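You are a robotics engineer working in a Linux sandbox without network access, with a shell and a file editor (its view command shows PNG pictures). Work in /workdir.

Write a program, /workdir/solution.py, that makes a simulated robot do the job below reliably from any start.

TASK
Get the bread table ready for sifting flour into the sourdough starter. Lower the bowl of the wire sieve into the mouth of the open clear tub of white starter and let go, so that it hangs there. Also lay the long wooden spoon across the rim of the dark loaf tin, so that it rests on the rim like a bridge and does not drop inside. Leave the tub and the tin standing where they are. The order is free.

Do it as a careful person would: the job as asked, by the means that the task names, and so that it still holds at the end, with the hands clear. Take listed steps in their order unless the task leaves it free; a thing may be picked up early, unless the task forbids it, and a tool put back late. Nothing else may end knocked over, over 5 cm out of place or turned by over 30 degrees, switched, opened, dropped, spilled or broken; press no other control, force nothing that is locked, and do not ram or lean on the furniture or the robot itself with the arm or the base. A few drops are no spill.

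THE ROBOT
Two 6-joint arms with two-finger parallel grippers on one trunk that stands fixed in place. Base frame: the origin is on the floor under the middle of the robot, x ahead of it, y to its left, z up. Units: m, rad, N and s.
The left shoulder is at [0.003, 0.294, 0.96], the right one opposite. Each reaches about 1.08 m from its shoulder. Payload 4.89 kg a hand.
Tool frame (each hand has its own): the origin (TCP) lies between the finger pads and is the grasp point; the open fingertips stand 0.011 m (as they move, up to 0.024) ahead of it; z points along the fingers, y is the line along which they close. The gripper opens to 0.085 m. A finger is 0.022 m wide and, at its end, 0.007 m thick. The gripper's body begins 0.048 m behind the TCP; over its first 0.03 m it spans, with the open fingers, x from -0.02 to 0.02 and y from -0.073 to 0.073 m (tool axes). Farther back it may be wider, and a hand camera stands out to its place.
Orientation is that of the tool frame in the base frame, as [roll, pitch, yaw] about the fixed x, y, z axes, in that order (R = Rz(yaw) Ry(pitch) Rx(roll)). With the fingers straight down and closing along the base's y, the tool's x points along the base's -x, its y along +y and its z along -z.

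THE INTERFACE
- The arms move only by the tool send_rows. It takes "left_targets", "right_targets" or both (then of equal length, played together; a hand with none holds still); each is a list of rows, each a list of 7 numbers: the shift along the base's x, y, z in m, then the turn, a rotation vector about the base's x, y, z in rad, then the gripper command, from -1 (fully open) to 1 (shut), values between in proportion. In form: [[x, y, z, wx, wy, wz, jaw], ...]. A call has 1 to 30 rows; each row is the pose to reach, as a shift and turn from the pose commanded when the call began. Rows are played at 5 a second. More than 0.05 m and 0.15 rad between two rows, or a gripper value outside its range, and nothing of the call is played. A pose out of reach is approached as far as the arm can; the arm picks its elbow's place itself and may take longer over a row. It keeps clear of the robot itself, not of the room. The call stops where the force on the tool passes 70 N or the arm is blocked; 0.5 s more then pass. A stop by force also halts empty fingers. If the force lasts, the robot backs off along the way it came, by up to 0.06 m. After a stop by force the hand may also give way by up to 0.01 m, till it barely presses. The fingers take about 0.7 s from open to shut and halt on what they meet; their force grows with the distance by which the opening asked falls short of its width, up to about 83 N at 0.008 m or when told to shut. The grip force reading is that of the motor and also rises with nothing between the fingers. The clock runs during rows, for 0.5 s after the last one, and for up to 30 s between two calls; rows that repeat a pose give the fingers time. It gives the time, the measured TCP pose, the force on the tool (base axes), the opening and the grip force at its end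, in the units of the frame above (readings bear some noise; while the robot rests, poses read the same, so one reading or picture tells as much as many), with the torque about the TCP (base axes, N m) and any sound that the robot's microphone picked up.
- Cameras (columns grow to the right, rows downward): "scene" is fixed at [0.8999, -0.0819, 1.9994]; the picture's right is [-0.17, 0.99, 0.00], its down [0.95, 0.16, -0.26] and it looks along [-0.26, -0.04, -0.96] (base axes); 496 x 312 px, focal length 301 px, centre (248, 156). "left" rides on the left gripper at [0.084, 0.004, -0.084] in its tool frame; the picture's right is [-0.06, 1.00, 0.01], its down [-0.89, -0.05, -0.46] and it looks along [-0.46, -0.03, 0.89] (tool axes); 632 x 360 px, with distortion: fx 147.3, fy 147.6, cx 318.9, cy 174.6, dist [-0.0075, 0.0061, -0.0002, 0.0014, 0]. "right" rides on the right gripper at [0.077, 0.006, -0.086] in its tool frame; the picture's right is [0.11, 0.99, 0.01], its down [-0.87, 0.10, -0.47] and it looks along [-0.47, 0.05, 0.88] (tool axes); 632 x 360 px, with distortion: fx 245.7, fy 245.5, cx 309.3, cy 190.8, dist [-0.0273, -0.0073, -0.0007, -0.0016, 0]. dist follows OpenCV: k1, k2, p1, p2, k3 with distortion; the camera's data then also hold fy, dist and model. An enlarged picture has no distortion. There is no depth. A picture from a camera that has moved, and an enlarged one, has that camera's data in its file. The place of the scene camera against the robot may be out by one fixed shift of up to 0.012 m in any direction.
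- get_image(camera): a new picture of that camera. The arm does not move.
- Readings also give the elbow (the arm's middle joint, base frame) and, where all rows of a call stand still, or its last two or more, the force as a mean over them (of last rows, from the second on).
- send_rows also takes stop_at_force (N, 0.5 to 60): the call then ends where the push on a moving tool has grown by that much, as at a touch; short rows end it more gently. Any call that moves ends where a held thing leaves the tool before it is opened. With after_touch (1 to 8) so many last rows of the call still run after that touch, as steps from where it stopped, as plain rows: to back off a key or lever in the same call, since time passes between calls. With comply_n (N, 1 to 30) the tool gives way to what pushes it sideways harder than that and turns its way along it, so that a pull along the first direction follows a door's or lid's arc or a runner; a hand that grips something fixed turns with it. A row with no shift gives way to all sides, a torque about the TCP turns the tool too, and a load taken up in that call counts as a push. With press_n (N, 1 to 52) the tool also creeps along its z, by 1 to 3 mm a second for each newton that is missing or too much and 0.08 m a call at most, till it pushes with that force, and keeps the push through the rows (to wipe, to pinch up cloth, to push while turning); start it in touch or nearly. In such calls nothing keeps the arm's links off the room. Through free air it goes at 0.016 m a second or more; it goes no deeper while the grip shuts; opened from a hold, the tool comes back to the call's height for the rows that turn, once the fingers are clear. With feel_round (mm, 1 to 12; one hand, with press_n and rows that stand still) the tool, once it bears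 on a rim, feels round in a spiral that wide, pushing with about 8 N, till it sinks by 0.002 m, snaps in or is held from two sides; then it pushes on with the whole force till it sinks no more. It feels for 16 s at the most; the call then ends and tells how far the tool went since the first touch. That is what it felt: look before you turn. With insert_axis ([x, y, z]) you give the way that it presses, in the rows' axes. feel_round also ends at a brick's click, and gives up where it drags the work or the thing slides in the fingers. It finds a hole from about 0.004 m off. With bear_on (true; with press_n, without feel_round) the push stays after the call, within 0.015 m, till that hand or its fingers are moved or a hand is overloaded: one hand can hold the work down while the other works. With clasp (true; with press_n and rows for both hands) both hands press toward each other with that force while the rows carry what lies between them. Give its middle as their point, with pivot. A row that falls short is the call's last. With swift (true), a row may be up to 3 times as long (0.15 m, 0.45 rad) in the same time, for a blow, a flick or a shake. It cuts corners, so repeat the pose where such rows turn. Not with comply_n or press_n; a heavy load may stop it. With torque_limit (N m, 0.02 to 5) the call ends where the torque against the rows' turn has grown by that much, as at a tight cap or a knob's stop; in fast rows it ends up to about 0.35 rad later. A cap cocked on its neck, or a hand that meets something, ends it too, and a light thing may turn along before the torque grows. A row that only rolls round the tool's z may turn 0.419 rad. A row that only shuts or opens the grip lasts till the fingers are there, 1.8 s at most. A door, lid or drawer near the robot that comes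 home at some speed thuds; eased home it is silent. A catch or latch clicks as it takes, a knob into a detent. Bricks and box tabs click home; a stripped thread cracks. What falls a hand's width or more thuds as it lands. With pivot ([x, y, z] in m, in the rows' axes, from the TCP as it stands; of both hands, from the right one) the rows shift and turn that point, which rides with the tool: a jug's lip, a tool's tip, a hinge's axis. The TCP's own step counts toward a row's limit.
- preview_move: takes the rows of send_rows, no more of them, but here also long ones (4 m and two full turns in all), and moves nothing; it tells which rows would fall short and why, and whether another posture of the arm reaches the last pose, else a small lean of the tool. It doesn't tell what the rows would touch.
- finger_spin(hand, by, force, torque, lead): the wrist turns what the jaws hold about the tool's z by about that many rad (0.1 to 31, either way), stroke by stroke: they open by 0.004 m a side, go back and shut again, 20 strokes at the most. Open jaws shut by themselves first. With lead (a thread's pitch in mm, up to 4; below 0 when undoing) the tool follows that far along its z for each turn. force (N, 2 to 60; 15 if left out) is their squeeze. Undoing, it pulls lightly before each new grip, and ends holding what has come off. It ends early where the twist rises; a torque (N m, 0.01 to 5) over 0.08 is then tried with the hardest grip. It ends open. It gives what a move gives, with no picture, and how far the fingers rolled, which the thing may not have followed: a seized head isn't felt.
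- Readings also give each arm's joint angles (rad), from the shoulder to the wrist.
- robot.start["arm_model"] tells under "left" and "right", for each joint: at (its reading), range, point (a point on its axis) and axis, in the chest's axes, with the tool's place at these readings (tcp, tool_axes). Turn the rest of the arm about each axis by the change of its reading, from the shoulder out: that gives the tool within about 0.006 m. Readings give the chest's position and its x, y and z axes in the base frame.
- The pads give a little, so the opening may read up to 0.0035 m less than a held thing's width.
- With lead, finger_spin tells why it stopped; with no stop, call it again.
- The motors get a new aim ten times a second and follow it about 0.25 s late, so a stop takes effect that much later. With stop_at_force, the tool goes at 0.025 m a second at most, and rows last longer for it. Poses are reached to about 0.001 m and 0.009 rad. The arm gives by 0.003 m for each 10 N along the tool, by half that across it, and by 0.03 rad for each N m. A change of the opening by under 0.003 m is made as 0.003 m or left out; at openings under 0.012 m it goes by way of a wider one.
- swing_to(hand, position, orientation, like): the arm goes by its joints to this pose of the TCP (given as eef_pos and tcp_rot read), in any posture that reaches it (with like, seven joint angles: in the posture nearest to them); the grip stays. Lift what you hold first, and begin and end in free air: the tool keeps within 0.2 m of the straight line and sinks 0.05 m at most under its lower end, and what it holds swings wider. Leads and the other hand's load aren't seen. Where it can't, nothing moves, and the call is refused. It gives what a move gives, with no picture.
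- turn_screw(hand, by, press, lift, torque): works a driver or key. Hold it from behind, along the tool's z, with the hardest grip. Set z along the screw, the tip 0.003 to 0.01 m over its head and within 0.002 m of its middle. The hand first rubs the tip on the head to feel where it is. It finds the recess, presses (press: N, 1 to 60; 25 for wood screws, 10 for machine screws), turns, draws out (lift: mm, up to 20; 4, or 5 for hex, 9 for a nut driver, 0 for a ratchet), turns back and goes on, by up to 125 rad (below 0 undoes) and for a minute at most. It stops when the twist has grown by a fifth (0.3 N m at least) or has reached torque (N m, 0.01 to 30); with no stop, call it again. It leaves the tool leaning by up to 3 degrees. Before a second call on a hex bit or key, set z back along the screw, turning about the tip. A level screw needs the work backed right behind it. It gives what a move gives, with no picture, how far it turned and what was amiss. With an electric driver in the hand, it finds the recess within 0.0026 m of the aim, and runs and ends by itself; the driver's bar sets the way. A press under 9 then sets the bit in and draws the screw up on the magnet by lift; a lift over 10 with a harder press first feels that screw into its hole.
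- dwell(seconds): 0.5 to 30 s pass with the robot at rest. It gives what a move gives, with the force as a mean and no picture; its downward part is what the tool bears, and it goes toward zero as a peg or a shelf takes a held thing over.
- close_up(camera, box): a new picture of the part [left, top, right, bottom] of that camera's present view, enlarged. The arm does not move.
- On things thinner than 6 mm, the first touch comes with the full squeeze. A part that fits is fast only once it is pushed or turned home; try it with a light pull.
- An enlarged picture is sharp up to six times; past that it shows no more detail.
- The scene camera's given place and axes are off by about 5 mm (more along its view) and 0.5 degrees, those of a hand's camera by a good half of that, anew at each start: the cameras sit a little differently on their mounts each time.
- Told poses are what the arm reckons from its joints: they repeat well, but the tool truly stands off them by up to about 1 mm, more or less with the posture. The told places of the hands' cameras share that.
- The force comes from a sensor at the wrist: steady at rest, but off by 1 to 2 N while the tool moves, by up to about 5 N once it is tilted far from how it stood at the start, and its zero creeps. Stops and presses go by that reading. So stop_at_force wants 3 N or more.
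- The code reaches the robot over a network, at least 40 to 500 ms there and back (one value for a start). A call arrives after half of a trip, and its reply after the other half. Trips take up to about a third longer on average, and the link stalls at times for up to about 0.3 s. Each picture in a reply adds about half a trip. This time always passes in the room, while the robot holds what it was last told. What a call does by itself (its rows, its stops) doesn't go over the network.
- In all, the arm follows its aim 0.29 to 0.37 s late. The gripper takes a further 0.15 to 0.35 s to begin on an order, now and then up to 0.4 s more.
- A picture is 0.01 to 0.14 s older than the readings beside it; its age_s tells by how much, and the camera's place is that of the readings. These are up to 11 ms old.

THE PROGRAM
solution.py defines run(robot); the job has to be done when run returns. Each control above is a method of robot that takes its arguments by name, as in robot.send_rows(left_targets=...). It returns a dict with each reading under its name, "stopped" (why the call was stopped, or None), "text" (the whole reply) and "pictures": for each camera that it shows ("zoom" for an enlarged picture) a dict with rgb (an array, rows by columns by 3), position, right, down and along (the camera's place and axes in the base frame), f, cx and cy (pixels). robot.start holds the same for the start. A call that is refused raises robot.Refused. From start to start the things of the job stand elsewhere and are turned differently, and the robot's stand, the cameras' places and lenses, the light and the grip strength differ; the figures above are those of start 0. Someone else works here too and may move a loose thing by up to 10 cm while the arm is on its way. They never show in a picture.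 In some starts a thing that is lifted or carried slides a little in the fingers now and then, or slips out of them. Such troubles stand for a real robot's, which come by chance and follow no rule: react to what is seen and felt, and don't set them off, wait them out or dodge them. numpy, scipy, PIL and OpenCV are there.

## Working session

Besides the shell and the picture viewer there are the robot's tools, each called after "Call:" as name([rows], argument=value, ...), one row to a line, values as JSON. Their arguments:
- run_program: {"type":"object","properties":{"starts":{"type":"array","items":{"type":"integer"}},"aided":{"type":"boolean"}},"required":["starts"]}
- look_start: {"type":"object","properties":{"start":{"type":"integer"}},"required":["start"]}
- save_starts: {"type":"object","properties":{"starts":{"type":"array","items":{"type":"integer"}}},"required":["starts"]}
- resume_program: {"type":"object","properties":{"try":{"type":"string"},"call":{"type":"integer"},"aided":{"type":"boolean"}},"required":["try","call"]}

Start 0 reads:
clock: 0.0
left_eef_pos: [0.3637, 0.1352, 1.2803]
left_tcp_rot: [3.141, 0.0, -3.141]
left_force: [0.0, 0.0, 0.0]
left_wrist_torque: [0.0, 0.0, 0.0]
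left_width: 0.0852
left_grip_force: 0.1
left_joint angles: [0.426, -0.168, 0.0, 1.365, 1.197, 1.571, 0.426]
left_elbow: [-0.007, 0.4432, 1.379]
right_eef_pos: [0.4192, -0.2218, 1.2803]
right_tcp_rot: [3.141, 0.0, 3.141]
right_force: [0.0, 0.0, 0.0]
right_wrist_torque: [0.0, 0.0, 0.0]
right_width: 0.0852
right_grip_force: 0.2
right_joint angles: [0.171, -0.182, 0.0, 1.375, 1.196, 1.571, 0.171]
right_elbow: [-0.017, -0.4262, 1.378]
chest position: [0.0001, -0.0001, 0.96]
chest axes: [[1.0, 0.0, 0.0], [0.0, 1.0, 0.0], [0.0, 0.0, 1.0]]
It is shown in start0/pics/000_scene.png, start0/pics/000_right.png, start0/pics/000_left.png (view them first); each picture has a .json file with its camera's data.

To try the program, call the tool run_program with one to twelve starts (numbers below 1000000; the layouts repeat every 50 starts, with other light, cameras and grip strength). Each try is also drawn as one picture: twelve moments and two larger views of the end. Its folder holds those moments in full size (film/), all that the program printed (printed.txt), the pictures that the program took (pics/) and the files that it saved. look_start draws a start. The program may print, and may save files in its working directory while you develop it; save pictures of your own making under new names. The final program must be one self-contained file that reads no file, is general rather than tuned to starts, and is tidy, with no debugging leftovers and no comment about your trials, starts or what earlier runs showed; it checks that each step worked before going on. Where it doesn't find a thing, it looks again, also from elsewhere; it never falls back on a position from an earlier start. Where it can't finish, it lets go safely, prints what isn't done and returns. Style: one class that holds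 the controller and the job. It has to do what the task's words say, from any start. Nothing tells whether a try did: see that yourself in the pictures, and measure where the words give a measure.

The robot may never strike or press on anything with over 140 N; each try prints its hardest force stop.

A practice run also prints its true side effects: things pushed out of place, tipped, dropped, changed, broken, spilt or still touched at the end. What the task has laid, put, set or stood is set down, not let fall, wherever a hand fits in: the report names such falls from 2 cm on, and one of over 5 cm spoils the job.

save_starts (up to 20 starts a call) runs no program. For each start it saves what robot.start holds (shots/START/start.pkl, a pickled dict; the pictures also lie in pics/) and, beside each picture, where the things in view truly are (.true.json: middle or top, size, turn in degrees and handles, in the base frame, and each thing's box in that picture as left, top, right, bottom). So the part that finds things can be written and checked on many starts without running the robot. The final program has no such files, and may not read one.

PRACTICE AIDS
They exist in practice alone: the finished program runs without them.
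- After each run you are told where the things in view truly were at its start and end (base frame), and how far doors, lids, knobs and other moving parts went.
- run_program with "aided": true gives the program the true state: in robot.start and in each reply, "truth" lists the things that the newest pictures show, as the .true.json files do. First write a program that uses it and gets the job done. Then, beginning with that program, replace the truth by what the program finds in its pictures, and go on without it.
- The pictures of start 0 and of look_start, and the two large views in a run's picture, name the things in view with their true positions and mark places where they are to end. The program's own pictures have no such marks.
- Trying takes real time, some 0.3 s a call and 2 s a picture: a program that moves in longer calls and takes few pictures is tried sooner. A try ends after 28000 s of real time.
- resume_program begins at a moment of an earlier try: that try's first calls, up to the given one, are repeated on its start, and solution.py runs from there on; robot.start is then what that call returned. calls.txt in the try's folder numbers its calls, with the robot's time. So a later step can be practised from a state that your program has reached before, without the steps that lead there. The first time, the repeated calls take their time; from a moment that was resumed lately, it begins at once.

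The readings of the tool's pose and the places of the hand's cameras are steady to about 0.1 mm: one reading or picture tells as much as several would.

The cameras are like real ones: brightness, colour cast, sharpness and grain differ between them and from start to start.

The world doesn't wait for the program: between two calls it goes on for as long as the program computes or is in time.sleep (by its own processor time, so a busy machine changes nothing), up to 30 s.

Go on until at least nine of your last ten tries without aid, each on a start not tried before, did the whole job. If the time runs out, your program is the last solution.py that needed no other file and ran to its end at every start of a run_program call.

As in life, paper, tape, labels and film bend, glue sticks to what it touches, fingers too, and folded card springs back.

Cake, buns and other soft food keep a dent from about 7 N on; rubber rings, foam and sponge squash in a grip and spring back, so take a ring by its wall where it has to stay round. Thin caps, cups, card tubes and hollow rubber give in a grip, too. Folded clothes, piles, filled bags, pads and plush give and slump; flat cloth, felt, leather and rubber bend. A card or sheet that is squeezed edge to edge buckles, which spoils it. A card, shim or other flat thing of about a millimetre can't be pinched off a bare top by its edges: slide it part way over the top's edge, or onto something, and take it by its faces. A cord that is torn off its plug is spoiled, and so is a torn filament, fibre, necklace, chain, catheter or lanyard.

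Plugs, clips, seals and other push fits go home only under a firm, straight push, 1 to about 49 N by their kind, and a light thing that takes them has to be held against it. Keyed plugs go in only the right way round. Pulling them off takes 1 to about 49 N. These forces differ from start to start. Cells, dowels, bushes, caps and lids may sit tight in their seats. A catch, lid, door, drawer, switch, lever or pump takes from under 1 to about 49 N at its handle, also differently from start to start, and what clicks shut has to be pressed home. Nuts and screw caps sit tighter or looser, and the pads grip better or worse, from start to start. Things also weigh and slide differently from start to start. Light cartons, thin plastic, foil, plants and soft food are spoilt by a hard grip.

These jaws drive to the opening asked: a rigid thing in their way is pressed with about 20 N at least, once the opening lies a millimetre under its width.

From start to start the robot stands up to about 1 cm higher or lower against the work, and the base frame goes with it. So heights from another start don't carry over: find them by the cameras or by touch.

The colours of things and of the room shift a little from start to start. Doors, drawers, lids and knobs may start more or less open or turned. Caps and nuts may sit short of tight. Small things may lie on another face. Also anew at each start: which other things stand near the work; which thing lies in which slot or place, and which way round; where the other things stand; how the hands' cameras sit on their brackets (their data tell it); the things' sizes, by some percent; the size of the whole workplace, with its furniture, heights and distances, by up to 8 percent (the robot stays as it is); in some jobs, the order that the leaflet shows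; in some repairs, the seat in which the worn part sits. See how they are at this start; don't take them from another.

```bash
cd /workdir; ls -laR . | head -50; cat start0/pics/*.json; nproc; python3 -c "import cv2, scipy, numpy; print(cv2.__version__, scipy.__version__, numpy.__version__)"
```

```text
.:
total 16
drwxr-xr-x  4 agent agent 4096 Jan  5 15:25 .
drwxr-xr-x 22 root  root  4096 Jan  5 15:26 ..
drwxr-xr-x  2 agent agent 4096 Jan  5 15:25 pics
drwxr-xr-x  3 agent agent 4096 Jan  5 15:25 start0

./pics:
total 8
drwxr-xr-x 2 agent agent 4096 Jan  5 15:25 .
drwxr-xr-x 4 agent agent 4096 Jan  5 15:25 ..

./start0:
total 12
drwxr-xr-x 3 agent agent 4096 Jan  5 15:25 .
drwxr-xr-x 4 agent agent 4096 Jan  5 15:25 ..
drwxr-xr-x 2 agent agent 4096 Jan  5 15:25 pics

./start0/pics:
total 940
drwxr-xr-x 2 agent agent   4096 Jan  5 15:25 .
drwxr-xr-x 3 agent agent   4096 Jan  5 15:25 ..
-rw-r--r-- 1 agent agent    279 Jan  1  1970 000_left.json
-rw-r--r-- 1 agent agent 356723 Jan  1  1970 000_left.png
-rw-r--r-- 1 agent agent    281 Jan  1  1970 000_right.json
-rw-r--r-- 1 agent agent 342563 Jan  1  1970 000_right.png
-rw-r--r-- 1 agent agent    197 Jan  1  1970 000_scene.json
-rw-r--r-- 1 agent agent 237473 Jan  1  1970 000_scene.png
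{"position": [0.2813, 0.1397, 1.3649], "right": [0.0588, 0.9983, -0.0053], "down": [0.8883, -0.0499, 0.4566], "along": [0.4555, -0.0315, -0.8897], "f": 147.3, "cx": 318.9, "cy": 174.6, "fy": 147.6, "dist": [-0.0075, 0.0061, -0.0002, 0.0014, 0], "model": "radial", "age_s": 0.043}{"position": [0.3426, -0.2169, 1.3673], "right": [-0.1137, 0.9935, -0.0065], "down": [0.8747, 0.1033, 0.4736], "along": [0.4712, 0.0481, -0.8807], "f": 245.7, "cx": 309.3, "cy": 190.8, "fy": 245.5, "dist": [-0.0273, -0.0073, -0.0007, -0.0016, 0], "model": "radial", "age_s": 0.024}{"position": [0.8999, -0.0819, 1.9994], "right": [-0.167, 0.986, 0.0], "down": [0.9514, 0.1611, -0.2626], "along": [-0.2589, -0.0438, -0.9649], "f": 300.8, "cx": 248.0, "cy": 156.0, "age_s": 0.112}2
4.12.0 1.16.1 2.3.5
```

View /workdir/start0/pics/000_scene.png

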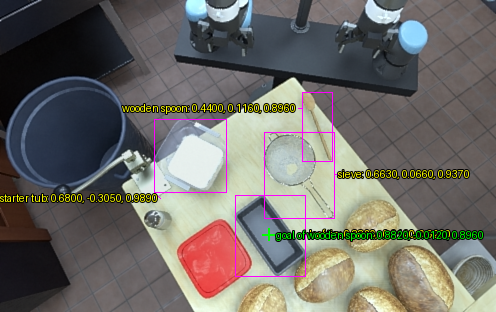

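View /workdir/start0/pics/000_right.png

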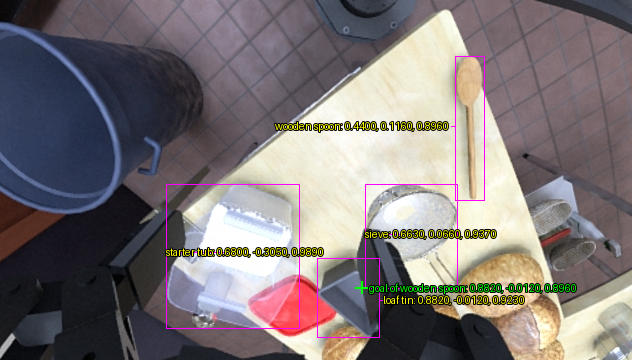

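View /workdir/start0/pics/000_left.png

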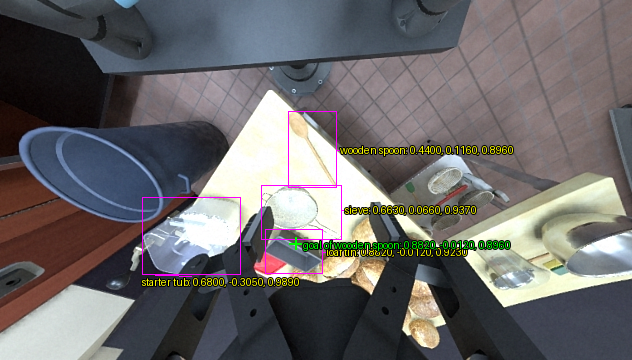

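Call:
save_starts(starts=[0,1,2,3,4,5,6,7,8,9,10,11,12,13,14,15,16,17,18,19])

```text
shots/0: start.pkl, pics/000_scene.true.json, pics/000_right.true.json, pics/000_left.true.json
shots/1: start.pkl, pics/000_scene.true.json, pics/000_right.true.json, pics/000_left.true.json
shots/2: start.pkl, pics/000_scene.true.json, pics/000_right.true.json, pics/000_left.true.json
shots/3: start.pkl, pics/000_scene.true.json, pics/000_right.true.json, pics/000_left.true.json
shots/4: start.pkl, pics/000_scene.true.json, pics/000_right.true.json, pics/000_left.true.json
shots/5: start.pkl, pics/000_scene.true.json, pics/000_right.true.json, pics/000_left.true.json
shots/6: start.pkl, pics/000_scene.true.json, pics/000_right.true.json, pics/000_left.true.json
shots/7: start.pkl, pics/000_scene.true.json, pics/000_right.true.json, pics/000_left.true.json
shots/8: start.pkl, pics/000_scene.true.json, pics/000_right.true.json, pics/000_left.true.json
shots/9: start.pkl, pics/000_scene.true.json, pics/000_right.true.json, pics/000_left.true.json
shots/10: start.pkl, pics/000_scene.true.json, pics/000_right.true.json, pics/000_left.true.json
shots/11: start.pkl, pics/000_scene.true.json, pics/000_right.true.json, pics/000_left.true.json
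shots/12: start.pkl, pics/000_scene.true.json, pics/000_right.true.json, pics/000_left.true.json
shots/13: start.pkl, pics/000_scene.true.json, pics/000_right.true.json, pics/000_left.true.json
shots/14: start.pkl, pics/000_scene.true.json, pics/000_right.true.json, pics/000_left.true.json
shots/15: start.pkl, pics/000_scene.true.json, pics/000_right.true.json, pics/000_left.true.json
shots/16: start.pkl, pics/000_scene.true.json, pics/000_right.true.json, pics/000_left.true.json
shots/17: start.pkl, pics/000_scene.true.json, pics/000_right.true.json, pics/000_left.true.json
shots/18: start.pkl, pics/000_scene.true.json, pics/000_right.true.json, pics/000_left.true.json
shots/19: start.pkl, pics/000_scene.true.json, pics/000_right.true.json, pics/000_left.true.json
```

```bash
cd /workdir; ls -R shots/0; for f in shots/0/pics/*.true.json; do echo $f; cat $f; echo; done; python3 -c "
import pickle
d=pickle.load(open('shots/0/start.pkl','rb'))
for k,v in d.items():
    if k=='pictures':
        for c,p in v.items(): print(c,{a:(b if a!='rgb' else b.shape) for a,b in p.items()})
    else: print(k,v)
"
```

```text
shots/0:
pics
start.pkl

shots/0/pics:
000_left.json
000_left.png
000_left.true.json
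000_right.json
000_right.png
000_right.true.json
000_scene.json
000_scene.png
000_scene.true.json
shots/0/pics/000_left.true.json
{"time_s": 0.0, "things": [{"name": "sieve", "centre": [0.663, 0.066, 0.937], "size": [0.358, 0.175, 0.096], "yaw": 45.0, "tilt": 0, "foot_top_z": [0.889, 0.985], "handles": [[0.742, 0.145, 0.951]], "box": [261, 185, 341, 239]}, {"name": "starter tub", "centre": [0.68, -0.305, 0.989], "size": [0.215, 0.188, 0.201], "yaw": -17.0, "tilt": 0, "foot_top_z": [0.889, 1.089], "box": [142, 197, 240, 274]}, {"name": "wooden spoon", "centre": [0.44, 0.116, 0.896], "size": [0.296, 0.048, 0.016], "yaw": -154.0, "tilt": 0, "foot_top_z": [0.889, 0.904], "handles": [[0.493, 0.142, 0.895]], "box": [288, 111, 336, 187]}, {"name": "loaf tin", "centre": [0.882, -0.012, 0.923], "size": [0.248, 0.129, 0.069], "yaw": 45.0, "tilt": 0, "foot_top_z": [0.889, 0.958], "box": [265, 229, 322, 273]}]}
shots/0/pics/000_right.true.json
{"time_s": 0.0, "things": [{"name": "sieve", "centre": [0.663, 0.066, 0.937], "size": [0.358, 0.175, 0.096], "yaw": 45.0, "tilt": 0, "foot_top_z": [0.889, 0.985], "handles": [[0.742, 0.145, 0.951]], "box": [365, 184, 457, 288]}, {"name": "starter tub", "centre": [0.68, -0.305, 0.989], "size": [0.215, 0.188, 0.201], "yaw": -17.0, "tilt": 0, "foot_top_z": [0.889, 1.089], "box": [166, 184, 299, 328]}, {"name": "wooden spoon", "centre": [0.44, 0.116, 0.896], "size": [0.296, 0.048, 0.016], "yaw": -154.0, "tilt": 0, "foot_top_z": [0.889, 0.904], "handles": [[0.493, 0.142, 0.895]], "box": [455, 56, 484, 200]}, {"name": "loaf tin", "centre": [0.882, -0.012, 0.923], "size": [0.248, 0.129, 0.069], "yaw": 45.0, "tilt": 0, "foot_top_z": [0.889, 0.958], "box": [317, 258, 379, 337]}]}
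shots/0/pics/000_scene.true.json
{"time_s": 0.0, "things": [{"name": "sieve", "centre": [0.663, 0.066, 0.937], "size": [0.358, 0.175, 0.096], "yaw": 45.0, "tilt": 0, "foot_top_z": [0.889, 0.985], "handles": [[0.742, 0.145, 0.951]], "box": [264, 132, 334, 218]}, {"name": "starter tub", "centre": [0.68, -0.305, 0.989], "size": [0.215, 0.188, 0.201], "yaw": -17.0, "tilt": 0, "foot_top_z": [0.889, 1.089], "box": [154, 119, 226, 192]}, {"name": "wooden spoon", "centre": [0.44, 0.116, 0.896], "size": [0.296, 0.048, 0.016], "yaw": -154.0, "tilt": 0, "foot_top_z": [0.889, 0.904], "handles": [[0.493, 0.142, 0.895]], "box": [302, 92, 332, 161]}, {"name": "loaf tin", "centre": [0.882, -0.012, 0.923], "size": [0.248, 0.129, 0.069], "yaw": 45.0, "tilt": 0, "foot_top_z": [0.889, 0.958], "box": [235, 195, 305, 276]}]}
stopped None
text clock: 0.0
left_eef_pos: [0.3637, 0.1352, 1.2803]
left_tcp_rot: [3.141, 0.0, -3.141]
left_force: [0.0, 0.0, 0.0]
left_wrist_torque: [0.0, 0.0, 0.0]
left_width: 0.0852
left_grip_force: 0.1
left_joint angles: [0.426, -0.168, 0.0, 1.365, 1.197, 1.571, 0.426]
left_elbow: [-0.007, 0.4432, 1.379]
right_eef_pos: [0.4192, -0.2218, 1.2803]
right_tcp_rot: [3.141, 0.0, 3.141]
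right_force: [0.0, 0.0, 0.0]
right_wrist_torque: [0.0, 0.0, 0.0]
right_width: 0.0852
right_grip_force: 0.2
right_joint angles: [0.171, -0.182, 0.0, 1.375, 1.196, 1.571, 0.171]
right_elbow: [-0.017, -0.4262, 1.378]
chest position: [0.0001, -0.0001, 0.96]
chest axes: [[1.0, 0.0, 0.0], [0.0, 1.0, 0.0], [0.0, 0.0, 1.0]]
clock 0.0
left_eef_pos [0.3637, 0.1352, 1.2803]
left_tcp_rot [3.141, 0.0, -3.141]
left_force [0.0, 0.0, 0.0]
left_wrist_torque [0.0, 0.0, 0.0]
left_width 0.0852
left_grip_force 0.1
left_joint angles [0.426, -0.168, 0.0, 1.365, 1.197, 1.571, 0.426]
left_elbow [-0.007, 0.4432, 1.379]
right_eef_pos [0.4192, -0.2218, 1.2803]
right_tcp_rot [3.141, 0.0, 3.141]
right_force [0.0, 0.0, 0.0]
right_wrist_torque [0.0, 0.0, 0.0]
right_width 0.0852
right_grip_force 0.2
right_joint angles [0.171, -0.182, 0.0, 1.375, 1.196, 1.571, 0.171]
right_elbow [-0.017, -0.4262, 1.378]
chest position [0.0001, -0.0001, 0.96]
chest axes [[1.0, 0.0, 0.0], [0.0, 1.0, 0.0], [0.0, 0.0, 1.0]]
scene {'position': array([ 0.8999, -0.0819,  1.9994]), 'right': array([-0.167,  0.986,  0.   ]), 'down': array([ 0.9514,  0.1611, -0.2626]), 'along': array([-0.2589, -0.0438, -0.9649]), 'f': 300.8, 'cx': 248.0, 'cy': 156.0, 'age_s': 0.112, 'rgb': (312, 496, 3)}
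right {'position': array([ 0.3426, -0.2169,  1.3673]), 'right': array([-0.1137,  0.9935, -0.0065]), 'down': array([0.8747, 0.1033, 0.4736]), 'along': array([ 0.4712,  0.0481, -0.8807]), 'f': 245.7, 'cx': 309.3, 'cy': 190.8, 'fy': 245.5, 'dist': array([-0.0273, -0.0073, -0.0007, -0.0016,  0.    ]), 'model': 'radial', 'age_s': 0.024, 'rgb': (360, 632, 3)}
left {'position': array([0.2813, 0.1397, 1.3649]), 'right': array([ 0.0588,  0.9983, -0.0053]), 'down': array([ 0.8883, -0.0499,  0.4566]), 'along': array([ 0.4555, -0.0315, -0.8897]), 'f': 147.3, 'cx': 318.9, 'cy': 174.6, 'fy': 147.6, 'dist': array([-0.0075,  0.0061, -0.0002,  0.0014,  0.    ]), 'model': 'radial', 'age_s': 0.043, 'rgb': (360, 632, 3)}
arm_model {'left': {'at': [0.42569, -0.16703, 0.0, 1.36397, 1.19642, 1.57062, 0.42569], 'range': [[-2.96706, 2.96706], [-1.65806, 1.95477], [0.0, 0.0], [0.03491, 2.86234], [-1.15192, 4.76475], [-2.96706, 2.96706], [-3.05433, 3.05433]], 'point': [[0.06, 0.42, 0.0], [0.003, 0.2943, 0.0], [0.003, 0.2943, 0.0], [-0.0073, 0.4428, 0.4191], [0.3251, 0.2921, 0.5623], [0.2726, 0.1765, 0.5623], [0.3637, 0.1352, 0.4622]], 'axis': [[0.0, 0.0, -1.0], [0.4129, 0.9108, 0.0], [0.0, 0.0, 0.0], [0.4129, 0.9108, 0.0], [-0.4129, -0.9108, 0.0], [0.9108, -0.4129, -0.0005], [0.0005, -0.0001, 1.0]], 'slides': [False, False, False, False, False, False, False], 'tcp': [0.3636, 0.1352, 0.3202], 'tool_axes': [[-1.0, 0.0, 0.0005], [0.0, 1.0, 0.0001], [-0.0005, 0.0001, -1.0]]}, 'right': {'at': [0.17104, -0.18204, 0.0, 1.37602, 1.19468, 1.57097, 0.17087], 'range': [[-2.96706, 2.96706], [-1.65806, 1.95477], [0.0, 0.0], [0.03491, 2.86234], [-1.15192, 4.76475], [-2.96706, 2.96706], [-3.05433, 3.05433]], 'point': [[0.06, -0.42, 0.0], [0.0365, -0.284, 0.0], [0.0365, -0.284, 0.0], [-0.017, -0.4262, 0.418], [0.3422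, -0.3642, 0.5622], [0.3205, -0.239, 0.5622], [0.4192, -0.222, 0.4623]], 'axis': [[0.0, 0.0, 1.0], [-0.1702, 0.9854, 0.0], [0.0, 0.0, 0.0], [-0.1702, 0.9854, 0.0], [0.1702, -0.9854, 0.0], [-0.9854, -0.1702, -0.0007], [0.0008, 0.0, -1.0]], 'slides': [False, False, False, False, False, False, False], 'tcp': [0.4193, -0.222, 0.3202], 'tool_axes': [[-1.0, -0.0002, -0.0008], [-0.0002, 1.0, 0.0], [0.0008, 0.0, -1.0]]}}
```

Call:
save_starts(starts=[20,21,22,23,24,25,26,27,28,29,30,31,32,33,34,35,36,37,38,39])

```text
shots/20: start.pkl, pics/000_scene.true.json, pics/000_right.true.json, pics/000_left.true.json
shots/21: start.pkl, pics/000_scene.true.json, pics/000_right.true.json, pics/000_left.true.json
shots/22: start.pkl, pics/000_scene.true.json, pics/000_right.true.json, pics/000_left.true.json
shots/23: start.pkl, pics/000_scene.true.json, pics/000_right.true.json, pics/000_left.true.json
shots/24: start.pkl, pics/000_scene.true.json, pics/000_right.true.json, pics/000_left.true.json
shots/25: start.pkl, pics/000_scene.true.json, pics/000_right.true.json, pics/000_left.true.json
shots/26: start.pkl, pics/000_scene.true.json, pics/000_right.true.json, pics/000_left.true.json
shots/27: start.pkl, pics/000_scene.true.json, pics/000_right.true.json, pics/000_left.true.json
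shots/28: start.pkl, pics/000_scene.true.json, pics/000_right.true.json, pics/000_left.true.json
shots/29: start.pkl, pics/000_scene.true.json, pics/000_right.true.json, pics/000_left.true.json
shots/30: start.pkl, pics/000_scene.true.json, pics/000_right.true.json, pics/000_left.true.json
shots/31: start.pkl, pics/000_scene.true.json, pics/000_right.true.json, pics/000_left.true.json
shots/32: start.pkl, pics/000_scene.true.json, pics/000_right.true.json, pics/000_left.true.json
shots/33: start.pkl, pics/000_scene.true.json, pics/000_right.true.json, pics/000_left.true.json
shots/34: start.pkl, pics/000_scene.true.json, pics/000_right.true.json, pics/000_left.true.json
shots/35: start.pkl, pics/000_scene.true.json, pics/000_right.true.json, pics/000_left.true.json
shots/36: start.pkl, pics/000_scene.true.json, pics/000_right.true.json, pics/000_left.true.json
shots/37: start.pkl, pics/000_scene.true.json, pics/000_right.true.json, pics/000_left.true.json
shots/38: start.pkl, pics/000_scene.true.json, pics/000_right.true.json, pics/000_left.true.json
shots/39: start.pkl, pics/000_scene.true.json, pics/000_right.true.json, pics/000_left.true.json
```

```bash
cd /workdir; mkdir -p dev; cat > dev/mont.py <<'E'
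import cv2,numpy as np,sys
def mont(ims,cols,out,scale=1,labels=None):
    ims=[cv2.resize(i,None,fx=scale,fy=scale,interpolation=cv2.INTER_CUBIC if scale>1 else cv2.INTER_AREA) if scale!=1 else i.copy() for i in ims]
    H=max(i.shape[0] for i in ims);W=max(i.shape[1] for i in ims)
    rows=(len(ims)+cols-1)//cols
    M=np.zeros((rows*H,cols*W,3),np.uint8)
    for k,i in enumerate(ims):
        if i.ndim==2:i=cv2.cvtColor(i,cv2.COLOR_GRAY2BGR)
        if labels: cv2.putText(i,str(labels[k]),(4,18),0,0.6,(0,255,255),2)
        M[k//cols*H:k//cols*H+i.shape[0],k%cols*W:k%cols*W+i.shape[1]]=i
    cv2.imwrite(out,M)
E
python3 -c "
import sys; sys.path.insert(0,'dev')
from mont import *
import json
mont([cv2.imread(f'shots/{i}/pics/000_scene.png') for i in range(12)],3,'dev/m1.png',labels=list(range(12)))
mont([cv2.imread(f'shots/{i}/pics/000_scene.png') for i in range(12,24)],3,'dev/m2.png',labels=list(range(12,24)))
for n in ['sieve','starter tub','wooden spoon','loaf tin']:
  print(n)
  for i in range(40):
    for t in json.load(open(f'shots/{i}/pics/000_scene.true.json'))['things']:
      if t['name']==n: print(i,t['centre'],t['size'],t['yaw'],t['tilt'],t['foot_top_z'][0])
"
```

```text
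sieve
0 [0.663, 0.066, 0.937] [0.358, 0.175, 0.096] 45.0 0 0.889
1 [0.525, -0.066, 0.961] [0.369, 0.181, 0.099] -141.0 0 0.912
2 [0.591, 0.005, 0.951] [0.361, 0.176, 0.096] -135.0 0 0.903
3 [0.52, -0.086, 0.948] [0.366, 0.179, 0.098] -141.0 0 0.899
4 [0.591, -0.05, 0.868] [0.333, 0.163, 0.089] -135.0 0 0.823
5 [0.497, 0.028, 0.946] [0.364, 0.178, 0.098] -134.0 0 0.898
6 [0.637, 0.002, 0.854] [0.328, 0.16, 0.088] 176.0 0 0.81
7 [0.48, -0.069, 0.948] [0.366, 0.179, 0.098] -141.0 0 0.899
8 [0.552, -0.01, 0.968] [0.37, 0.181, 0.099] -134.0 0 0.919
9 [0.491, 0.088, 0.947] [0.363, 0.178, 0.097] -129.0 0 0.899
10 [0.537, 0.069, 0.923] [0.356, 0.174, 0.095] -131.0 0 0.876
11 [0.586, -0.007, 0.963] [0.37, 0.181, 0.099] -139.0 0 0.914
12 [0.591, 0.006, 0.85] [0.328, 0.161, 0.088] -133.0 0 0.806
13 [0.61, -0.085, 0.847] [0.321, 0.157, 0.086] -137.0 0 0.804
14 [0.618, -0.114, 0.843] [0.32, 0.156, 0.086] -140.0 0 0.8
15 [0.507, -0.044, 0.974] [0.37, 0.181, 0.099] -141.0 0 0.925
16 [0.457, -0.028, 0.829] [0.32, 0.157, 0.086] -144.0 0 0.786
17 [0.558, 0.033, 0.947] [0.36, 0.176, 0.096] -131.0 0 0.899
18 [0.603, 0.004, 0.872] [0.334, 0.163, 0.089] -134.0 0 0.827
19 [0.537, -0.057, 0.886] [0.337, 0.165, 0.09] -141.0 0 0.841
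20 [0.548, 0.067, 0.873] [0.33, 0.162, 0.088] -134.0 0 0.828
21 [0.584, 0.016, 0.964] [0.37, 0.181, 0.099] -129.0 0 0.915
22 [0.556, -0.088, 0.862] [0.33, 0.161, 0.088] -141.0 0 0.818
23 [0.556, -0.045, 0.863] [0.327, 0.16, 0.087] 42.0 0 0.819
24 [0.486, -0.074, 0.848] [0.325, 0.159, 0.087] -141.0 0 0.804
25 [0.585, -0.042, 0.935] [0.362, 0.177, 0.097] -138.0 0 0.887
26 [0.582, -0.052, 0.866] [0.332, 0.162, 0.089] -136.0 0 0.822
27 [0.49, -0.009, 0.827] [0.32, 0.157, 0.086] -137.0 0 0.784
28 [0.563, 0.012, 0.836] [0.323, 0.158, 0.086] -131.0 0 0.792
29 [0.451, 0.0, 0.96] [0.365, 0.179, 0.098] -136.0 0 0.911
30 [0.453, 0.007, 0.956] [0.364, 0.178, 0.097] -128.0 0 0.908
31 [0.509, 0.022, 0.948] [0.364, 0.178, 0.097] -133.0 0 0.899
32 [0.573, 0.062, 0.858] [0.331, 0.162, 0.089] -129.0 0 0.814
33 [0.544, -0.1, 0.84] [0.32, 0.156, 0.086] 40.0 0 0.797
34 [0.588, -0.091, 0.961] [0.367, 0.179, 0.098] -137.0 0 0.912
35 [0.516, 0.049, 0.972] [0.37, 0.181, 0.099] -128.0 0 0.923
36 [0.602, 0.02, 0.853] [0.326, 0.159, 0.087] -128.0 0 0.81
37 [0.477, 0.008, 0.966] [0.37, 0.181, 0.099] -141.0 0 0.916
38 [0.526, 0.164, 0.845] [0.32, 0.156, 0.086] 52.0 0 0.802
39 [0.518, 0.03, 0.866] [0.332, 0.162, 0.089] -138.0 0 0.821
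starter tub
0 [0.68, -0.305, 0.989] [0.215, 0.188, 0.201] -17.0 0 0.889
1 [0.623, -0.342, 1.015] [0.221, 0.194, 0.207] 130.0 0 0.912
2 [0.705, -0.293, 1.004] [0.216, 0.189, 0.202] 54.0 0 0.903
3 [0.616, -0.361, 1.002] [0.22, 0.192, 0.205] 130.0 0 0.899
4 [0.693, -0.282, 0.917] [0.2, 0.175, 0.187] 172.0 0 0.823
5 [0.618, -0.198, 1.0] [0.219, 0.191, 0.204] -123.0 0 0.898
6 [0.5, -0.209, 0.902] [0.197, 0.172, 0.184] -168.0 0 0.81
7 [0.578, -0.343, 1.002] [0.22, 0.192, 0.205] 130.0 0 0.899
8 [0.615, -0.239, 1.022] [0.222, 0.194, 0.207] -132.0 0 0.919
9 [0.628, -0.129, 1.0] [0.218, 0.19, 0.203] 120.0 0 0.899
10 [0.708, -0.214, 0.975] [0.214, 0.187, 0.199] 164.0 0 0.876
11 [0.658, -0.242, 1.017] [0.222, 0.194, 0.207] 136.0 0 0.914
12 [0.677, -0.238, 0.898] [0.197, 0.172, 0.184] 135.0 0 0.806
13 [0.697, -0.285, 0.894] [0.192, 0.168, 0.18] 54.0 0 0.804
14 [0.662, -0.362, 0.89] [0.192, 0.168, 0.179] -48.0 0 0.8
15 [0.647, -0.348, 1.028] [0.222, 0.194, 0.207] -34.0 0 0.925
16 [0.61, -0.337, 0.876] [0.192, 0.168, 0.179] -143.0 0 0.786
17 [0.758, -0.256, 1.0] [0.216, 0.189, 0.202] -128.0 0 0.899
18 [0.709, -0.258, 0.92] [0.2, 0.175, 0.187] 30.0 0 0.827
19 [0.666, -0.374, 0.936] [0.202, 0.177, 0.189] -84.0 0 0.841
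20 [0.647, -0.218, 0.921] [0.198, 0.173, 0.185] -78.0 0 0.829
21 [0.741, -0.249, 1.018] [0.222, 0.194, 0.207] -159.0 0 0.915
22 [0.62, -0.352, 0.91] [0.198, 0.173, 0.185] -56.0 0 0.818
23 [0.709, -0.211, 0.91] [0.196, 0.171, 0.183] -130.0 0 0.819
24 [0.565, -0.283, 0.895] [0.195, 0.171, 0.182] -144.0 0 0.804
25 [0.667, -0.305, 0.988] [0.217, 0.19, 0.202] -132.0 0 0.887
26 [0.676, -0.279, 0.915] [0.199, 0.174, 0.186] 119.0 0 0.822
27 [0.615, -0.312, 0.874] [0.192, 0.168, 0.179] -149.0 0 0.784
28 [0.704, -0.194, 0.883] [0.194, 0.17, 0.181] 146.0 0 0.792
29 [0.65, -0.23, 1.014] [0.219, 0.192, 0.204] -160.0 0 0.912
30 [0.635, -0.252, 1.009] [0.218, 0.191, 0.204] 139.0 0 0.908
31 [0.627, -0.257, 1.001] [0.218, 0.191, 0.204] 49.0 0 0.899
32 [0.688, -0.206, 0.907] [0.199, 0.174, 0.186] 139.0 0 0.814
33 [0.648, -0.342, 0.887] [0.192, 0.168, 0.179] 130.0 0 0.797
34 [0.659, -0.366, 1.015] [0.22, 0.192, 0.205] 106.0 0 0.912
35 [0.667, -0.278, 1.026] [0.222, 0.194, 0.207] 141.0 0 0.923
36 [0.704, -0.222, 0.901] [0.195, 0.171, 0.182] -50.0 0 0.81
37 [0.609, -0.318, 1.02] [0.222, 0.194, 0.207] -75.0 0 0.916
38 [0.58, -0.129, 0.891] [0.192, 0.168, 0.179] 141.0 0 0.802
39 [0.604, -0.188, 0.914] [0.199, 0.174, 0.186] -64.0 0 0.822
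wooden spoon
0 [0.44, 0.116, 0.896] [0.296, 0.048, 0.016] -154.0 0 0.889
1 [0.426, 0.073, 0.92] [0.328, 0.053, 0.017] -141.0 0 0.912
2 [0.495, 0.218, 0.912] [0.33, 0.053, 0.017] 50.0 0 0.903
3 [0.465, 0.038, 0.907] [0.292, 0.047, 0.015] 38.0 0 0.899
4 [0.447, 0.058, 0.831] [0.276, 0.045, 0.014] -123.0 0 0.823
5 [0.517, 0.269, 0.905] [0.3, 0.048, 0.016] 47.0 0 0.898
6 [0.744, 0.204, 0.818] [0.276, 0.044, 0.014] 177.0 0 0.81
7 [0.402, 0.064, 0.907] [0.309, 0.05, 0.016] 43.0 0 0.899
8 [0.485, 0.214, 0.927] [0.299, 0.048, 0.016] 24.0 0 0.919
9 [0.377, 0.189, 0.907] [0.31, 0.05, 0.016] -131.0 0 0.899
10 [0.418, 0.182, 0.884] [0.299, 0.048, 0.016] -132.0 0 0.876
11 [0.462, 0.131, 0.922] [0.297, 0.048, 0.016] 23.0 0 0.914
12 [0.481, 0.144, 0.813] [0.297, 0.048, 0.016] 55.0 0 0.806
13 [0.416, 0.019, 0.812] [0.283, 0.046, 0.015] 34.0 0 0.804
14 [0.411, 0.031, 0.808] [0.292, 0.047, 0.015] 36.0 0 0.8
15 [0.476, 0.153, 0.933] [0.296, 0.048, 0.015] 27.0 0 0.925
16 [0.479, 0.151, 0.794] [0.289, 0.047, 0.015] 37.0 0 0.786
17 [0.439, 0.15, 0.907] [0.302, 0.049, 0.016] -131.0 0 0.899
18 [0.478, 0.08, 0.835] [0.301, 0.049, 0.016] -124.0 0 0.827
19 [0.427, 0.037, 0.849] [0.294, 0.047, 0.015] -149.0 0 0.841
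20 [0.439, 0.215, 0.835] [0.267, 0.043, 0.014] 60.0 0 0.828
21 [0.492, 0.207, 0.923] [0.317, 0.051, 0.017] 49.0 0 0.915
22 [0.447, 0.08, 0.826] [0.302, 0.049, 0.016] -146.0 0 0.818
23 [0.466, 0.071, 0.826] [0.261, 0.042, 0.014] 49.0 0 0.819
24 [0.437, 0.083, 0.811] [0.271, 0.044, 0.014] -138.0 0 0.804
25 [0.488, 0.134, 0.895] [0.321, 0.052, 0.017] 37.0 0 0.887
26 [0.551, 0.197, 0.829] [0.278, 0.045, 0.015] -146.0 0 0.822
27 [0.396, 0.105, 0.792] [0.281, 0.045, 0.015] -137.0 0 0.784
28 [0.456, 0.173, 0.8] [0.272, 0.044, 0.014] 23.0 0 0.792
29 [0.384, 0.2, 0.919] [0.295, 0.048, 0.015] -134.0 0 0.912
30 [0.417, 0.216, 0.916] [0.333, 0.054, 0.017] 55.0 0 0.908
31 [0.353, 0.16, 0.907] [0.308, 0.05, 0.016] 50.0 0 0.899
32 [0.392, 0.106, 0.821] [0.268, 0.043, 0.014] 55.0 0 0.814
33 [0.546, 0.153, 0.805] [0.286, 0.046, 0.015] -140.0 0 0.797
34 [0.48, 0.126, 0.921] [0.335, 0.054, 0.018] 51.0 0 0.912
35 [0.343, 0.11, 0.931] [0.304, 0.049, 0.016] -124.0 0 0.923
36 [0.475, 0.166, 0.817] [0.287, 0.046, 0.015] -148.0 0 0.81
37 [0.339, 0.101, 0.924] [0.306, 0.049, 0.016] 43.0 0 0.916
38 [0.408, 0.205, 0.809] [0.282, 0.046, 0.015] -132.0 0 0.802
39 [0.451, 0.155, 0.829] [0.303, 0.049, 0.016] 38.0 0 0.821
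loaf tin
0 [0.882, -0.012, 0.923] [0.248, 0.129, 0.069] 45.0 0 0.889
1 [0.781, -0.077, 0.95] [0.275, 0.143, 0.077] -141.0 0 0.912
2 [0.841, 0.018, 0.942] [0.276, 0.144, 0.077] -135.0 0 0.903
3 [0.775, -0.099, 0.934] [0.244, 0.127, 0.068] -141.0 0 0.899
4 [0.823, -0.038, 0.856] [0.231, 0.12, 0.065] -135.0 0 0.823
5 [0.749, 0.048, 0.933] [0.251, 0.131, 0.07] -134.0 0 0.898
6 [0.796, -0.161, 0.843] [0.231, 0.12, 0.065] 176.0 0 0.81
7 [0.82, -0.046, 0.935] [0.259, 0.135, 0.072] 41.0 0 0.899
8 [0.808, 0.007, 0.954] [0.251, 0.13, 0.07] -134.0 0 0.919
9 [0.74, 0.13, 0.935] [0.26, 0.135, 0.073] -129.0 0 0.899
10 [0.782, 0.099, 0.911] [0.251, 0.13, 0.07] -131.0 0 0.876
11 [0.861, -0.044, 0.949] [0.249, 0.129, 0.07] 46.0 0 0.914
12 [0.818, 0.026, 0.84] [0.249, 0.129, 0.07] -133.0 0 0.806
13 [0.833, -0.081, 0.837] [0.237, 0.123, 0.066] -137.0 0 0.804
14 [0.839, -0.12, 0.834] [0.244, 0.127, 0.068] -140.0 0 0.8
15 [0.764, -0.054, 0.959] [0.247, 0.129, 0.069] -141.0 0 0.925
16 [0.768, -0.036, 0.82] [0.242, 0.126, 0.068] 47.0 0 0.786
17 [0.806, 0.065, 0.934] [0.253, 0.131, 0.071] -131.0 0 0.899
18 [0.834, 0.02, 0.862] [0.252, 0.131, 0.071] -134.0 0 0.827
19 [0.77, -0.07, 0.876] [0.246, 0.128, 0.069] -141.0 0 0.841
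20 [0.776, 0.085, 0.86] [0.223, 0.116, 0.063] -134.0 0 0.829
21 [0.838, 0.058, 0.952] [0.266, 0.138, 0.074] -129.0 0 0.915
22 [0.785, -0.099, 0.853] [0.253, 0.131, 0.071] -141.0 0 0.818
23 [0.753, 0.116, 0.85] [0.219, 0.114, 0.061] -39.0 0 0.819
24 [0.712, -0.086, 0.836] [0.227, 0.118, 0.063] -141.0 0 0.804
25 [0.836, -0.038, 0.925] [0.268, 0.14, 0.075] -138.0 0 0.887
26 [0.812, -0.043, 0.854] [0.233, 0.121, 0.065] -136.0 0 0.822
27 [0.712, -0.004, 0.817] [0.235, 0.122, 0.066] -137.0 0 0.784
28 [0.785, 0.04, 0.824] [0.227, 0.118, 0.064] -131.0 0 0.792
29 [0.81, 0.026, 0.946] [0.247, 0.128, 0.069] -135.0 0 0.912
30 [0.804, 0.033, 0.947] [0.279, 0.145, 0.078] -120.0 0 0.908
31 [0.807, 0.032, 0.935] [0.258, 0.134, 0.072] 53.0 0 0.899
32 [0.8, 0.098, 0.845] [0.224, 0.116, 0.063] -129.0 0 0.814
33 [0.787, -0.114, 0.831] [0.24, 0.125, 0.067] -141.0 0 0.797
34 [0.842, -0.086, 0.952] [0.281, 0.146, 0.079] -137.0 0 0.912
35 [0.77, 0.013, 0.958] [0.254, 0.132, 0.071] -130.0 0 0.923
36 [0.825, 0.06, 0.844] [0.241, 0.125, 0.067] -128.0 0 0.81
37 [0.734, -0.003, 0.952] [0.256, 0.133, 0.072] -141.0 0 0.916
38 [0.742, 0.095, 0.835] [0.236, 0.123, 0.066] -112.0 0 0.802
39 [0.748, 0.03, 0.857] [0.254, 0.132, 0.071] -138.0 0 0.822
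```

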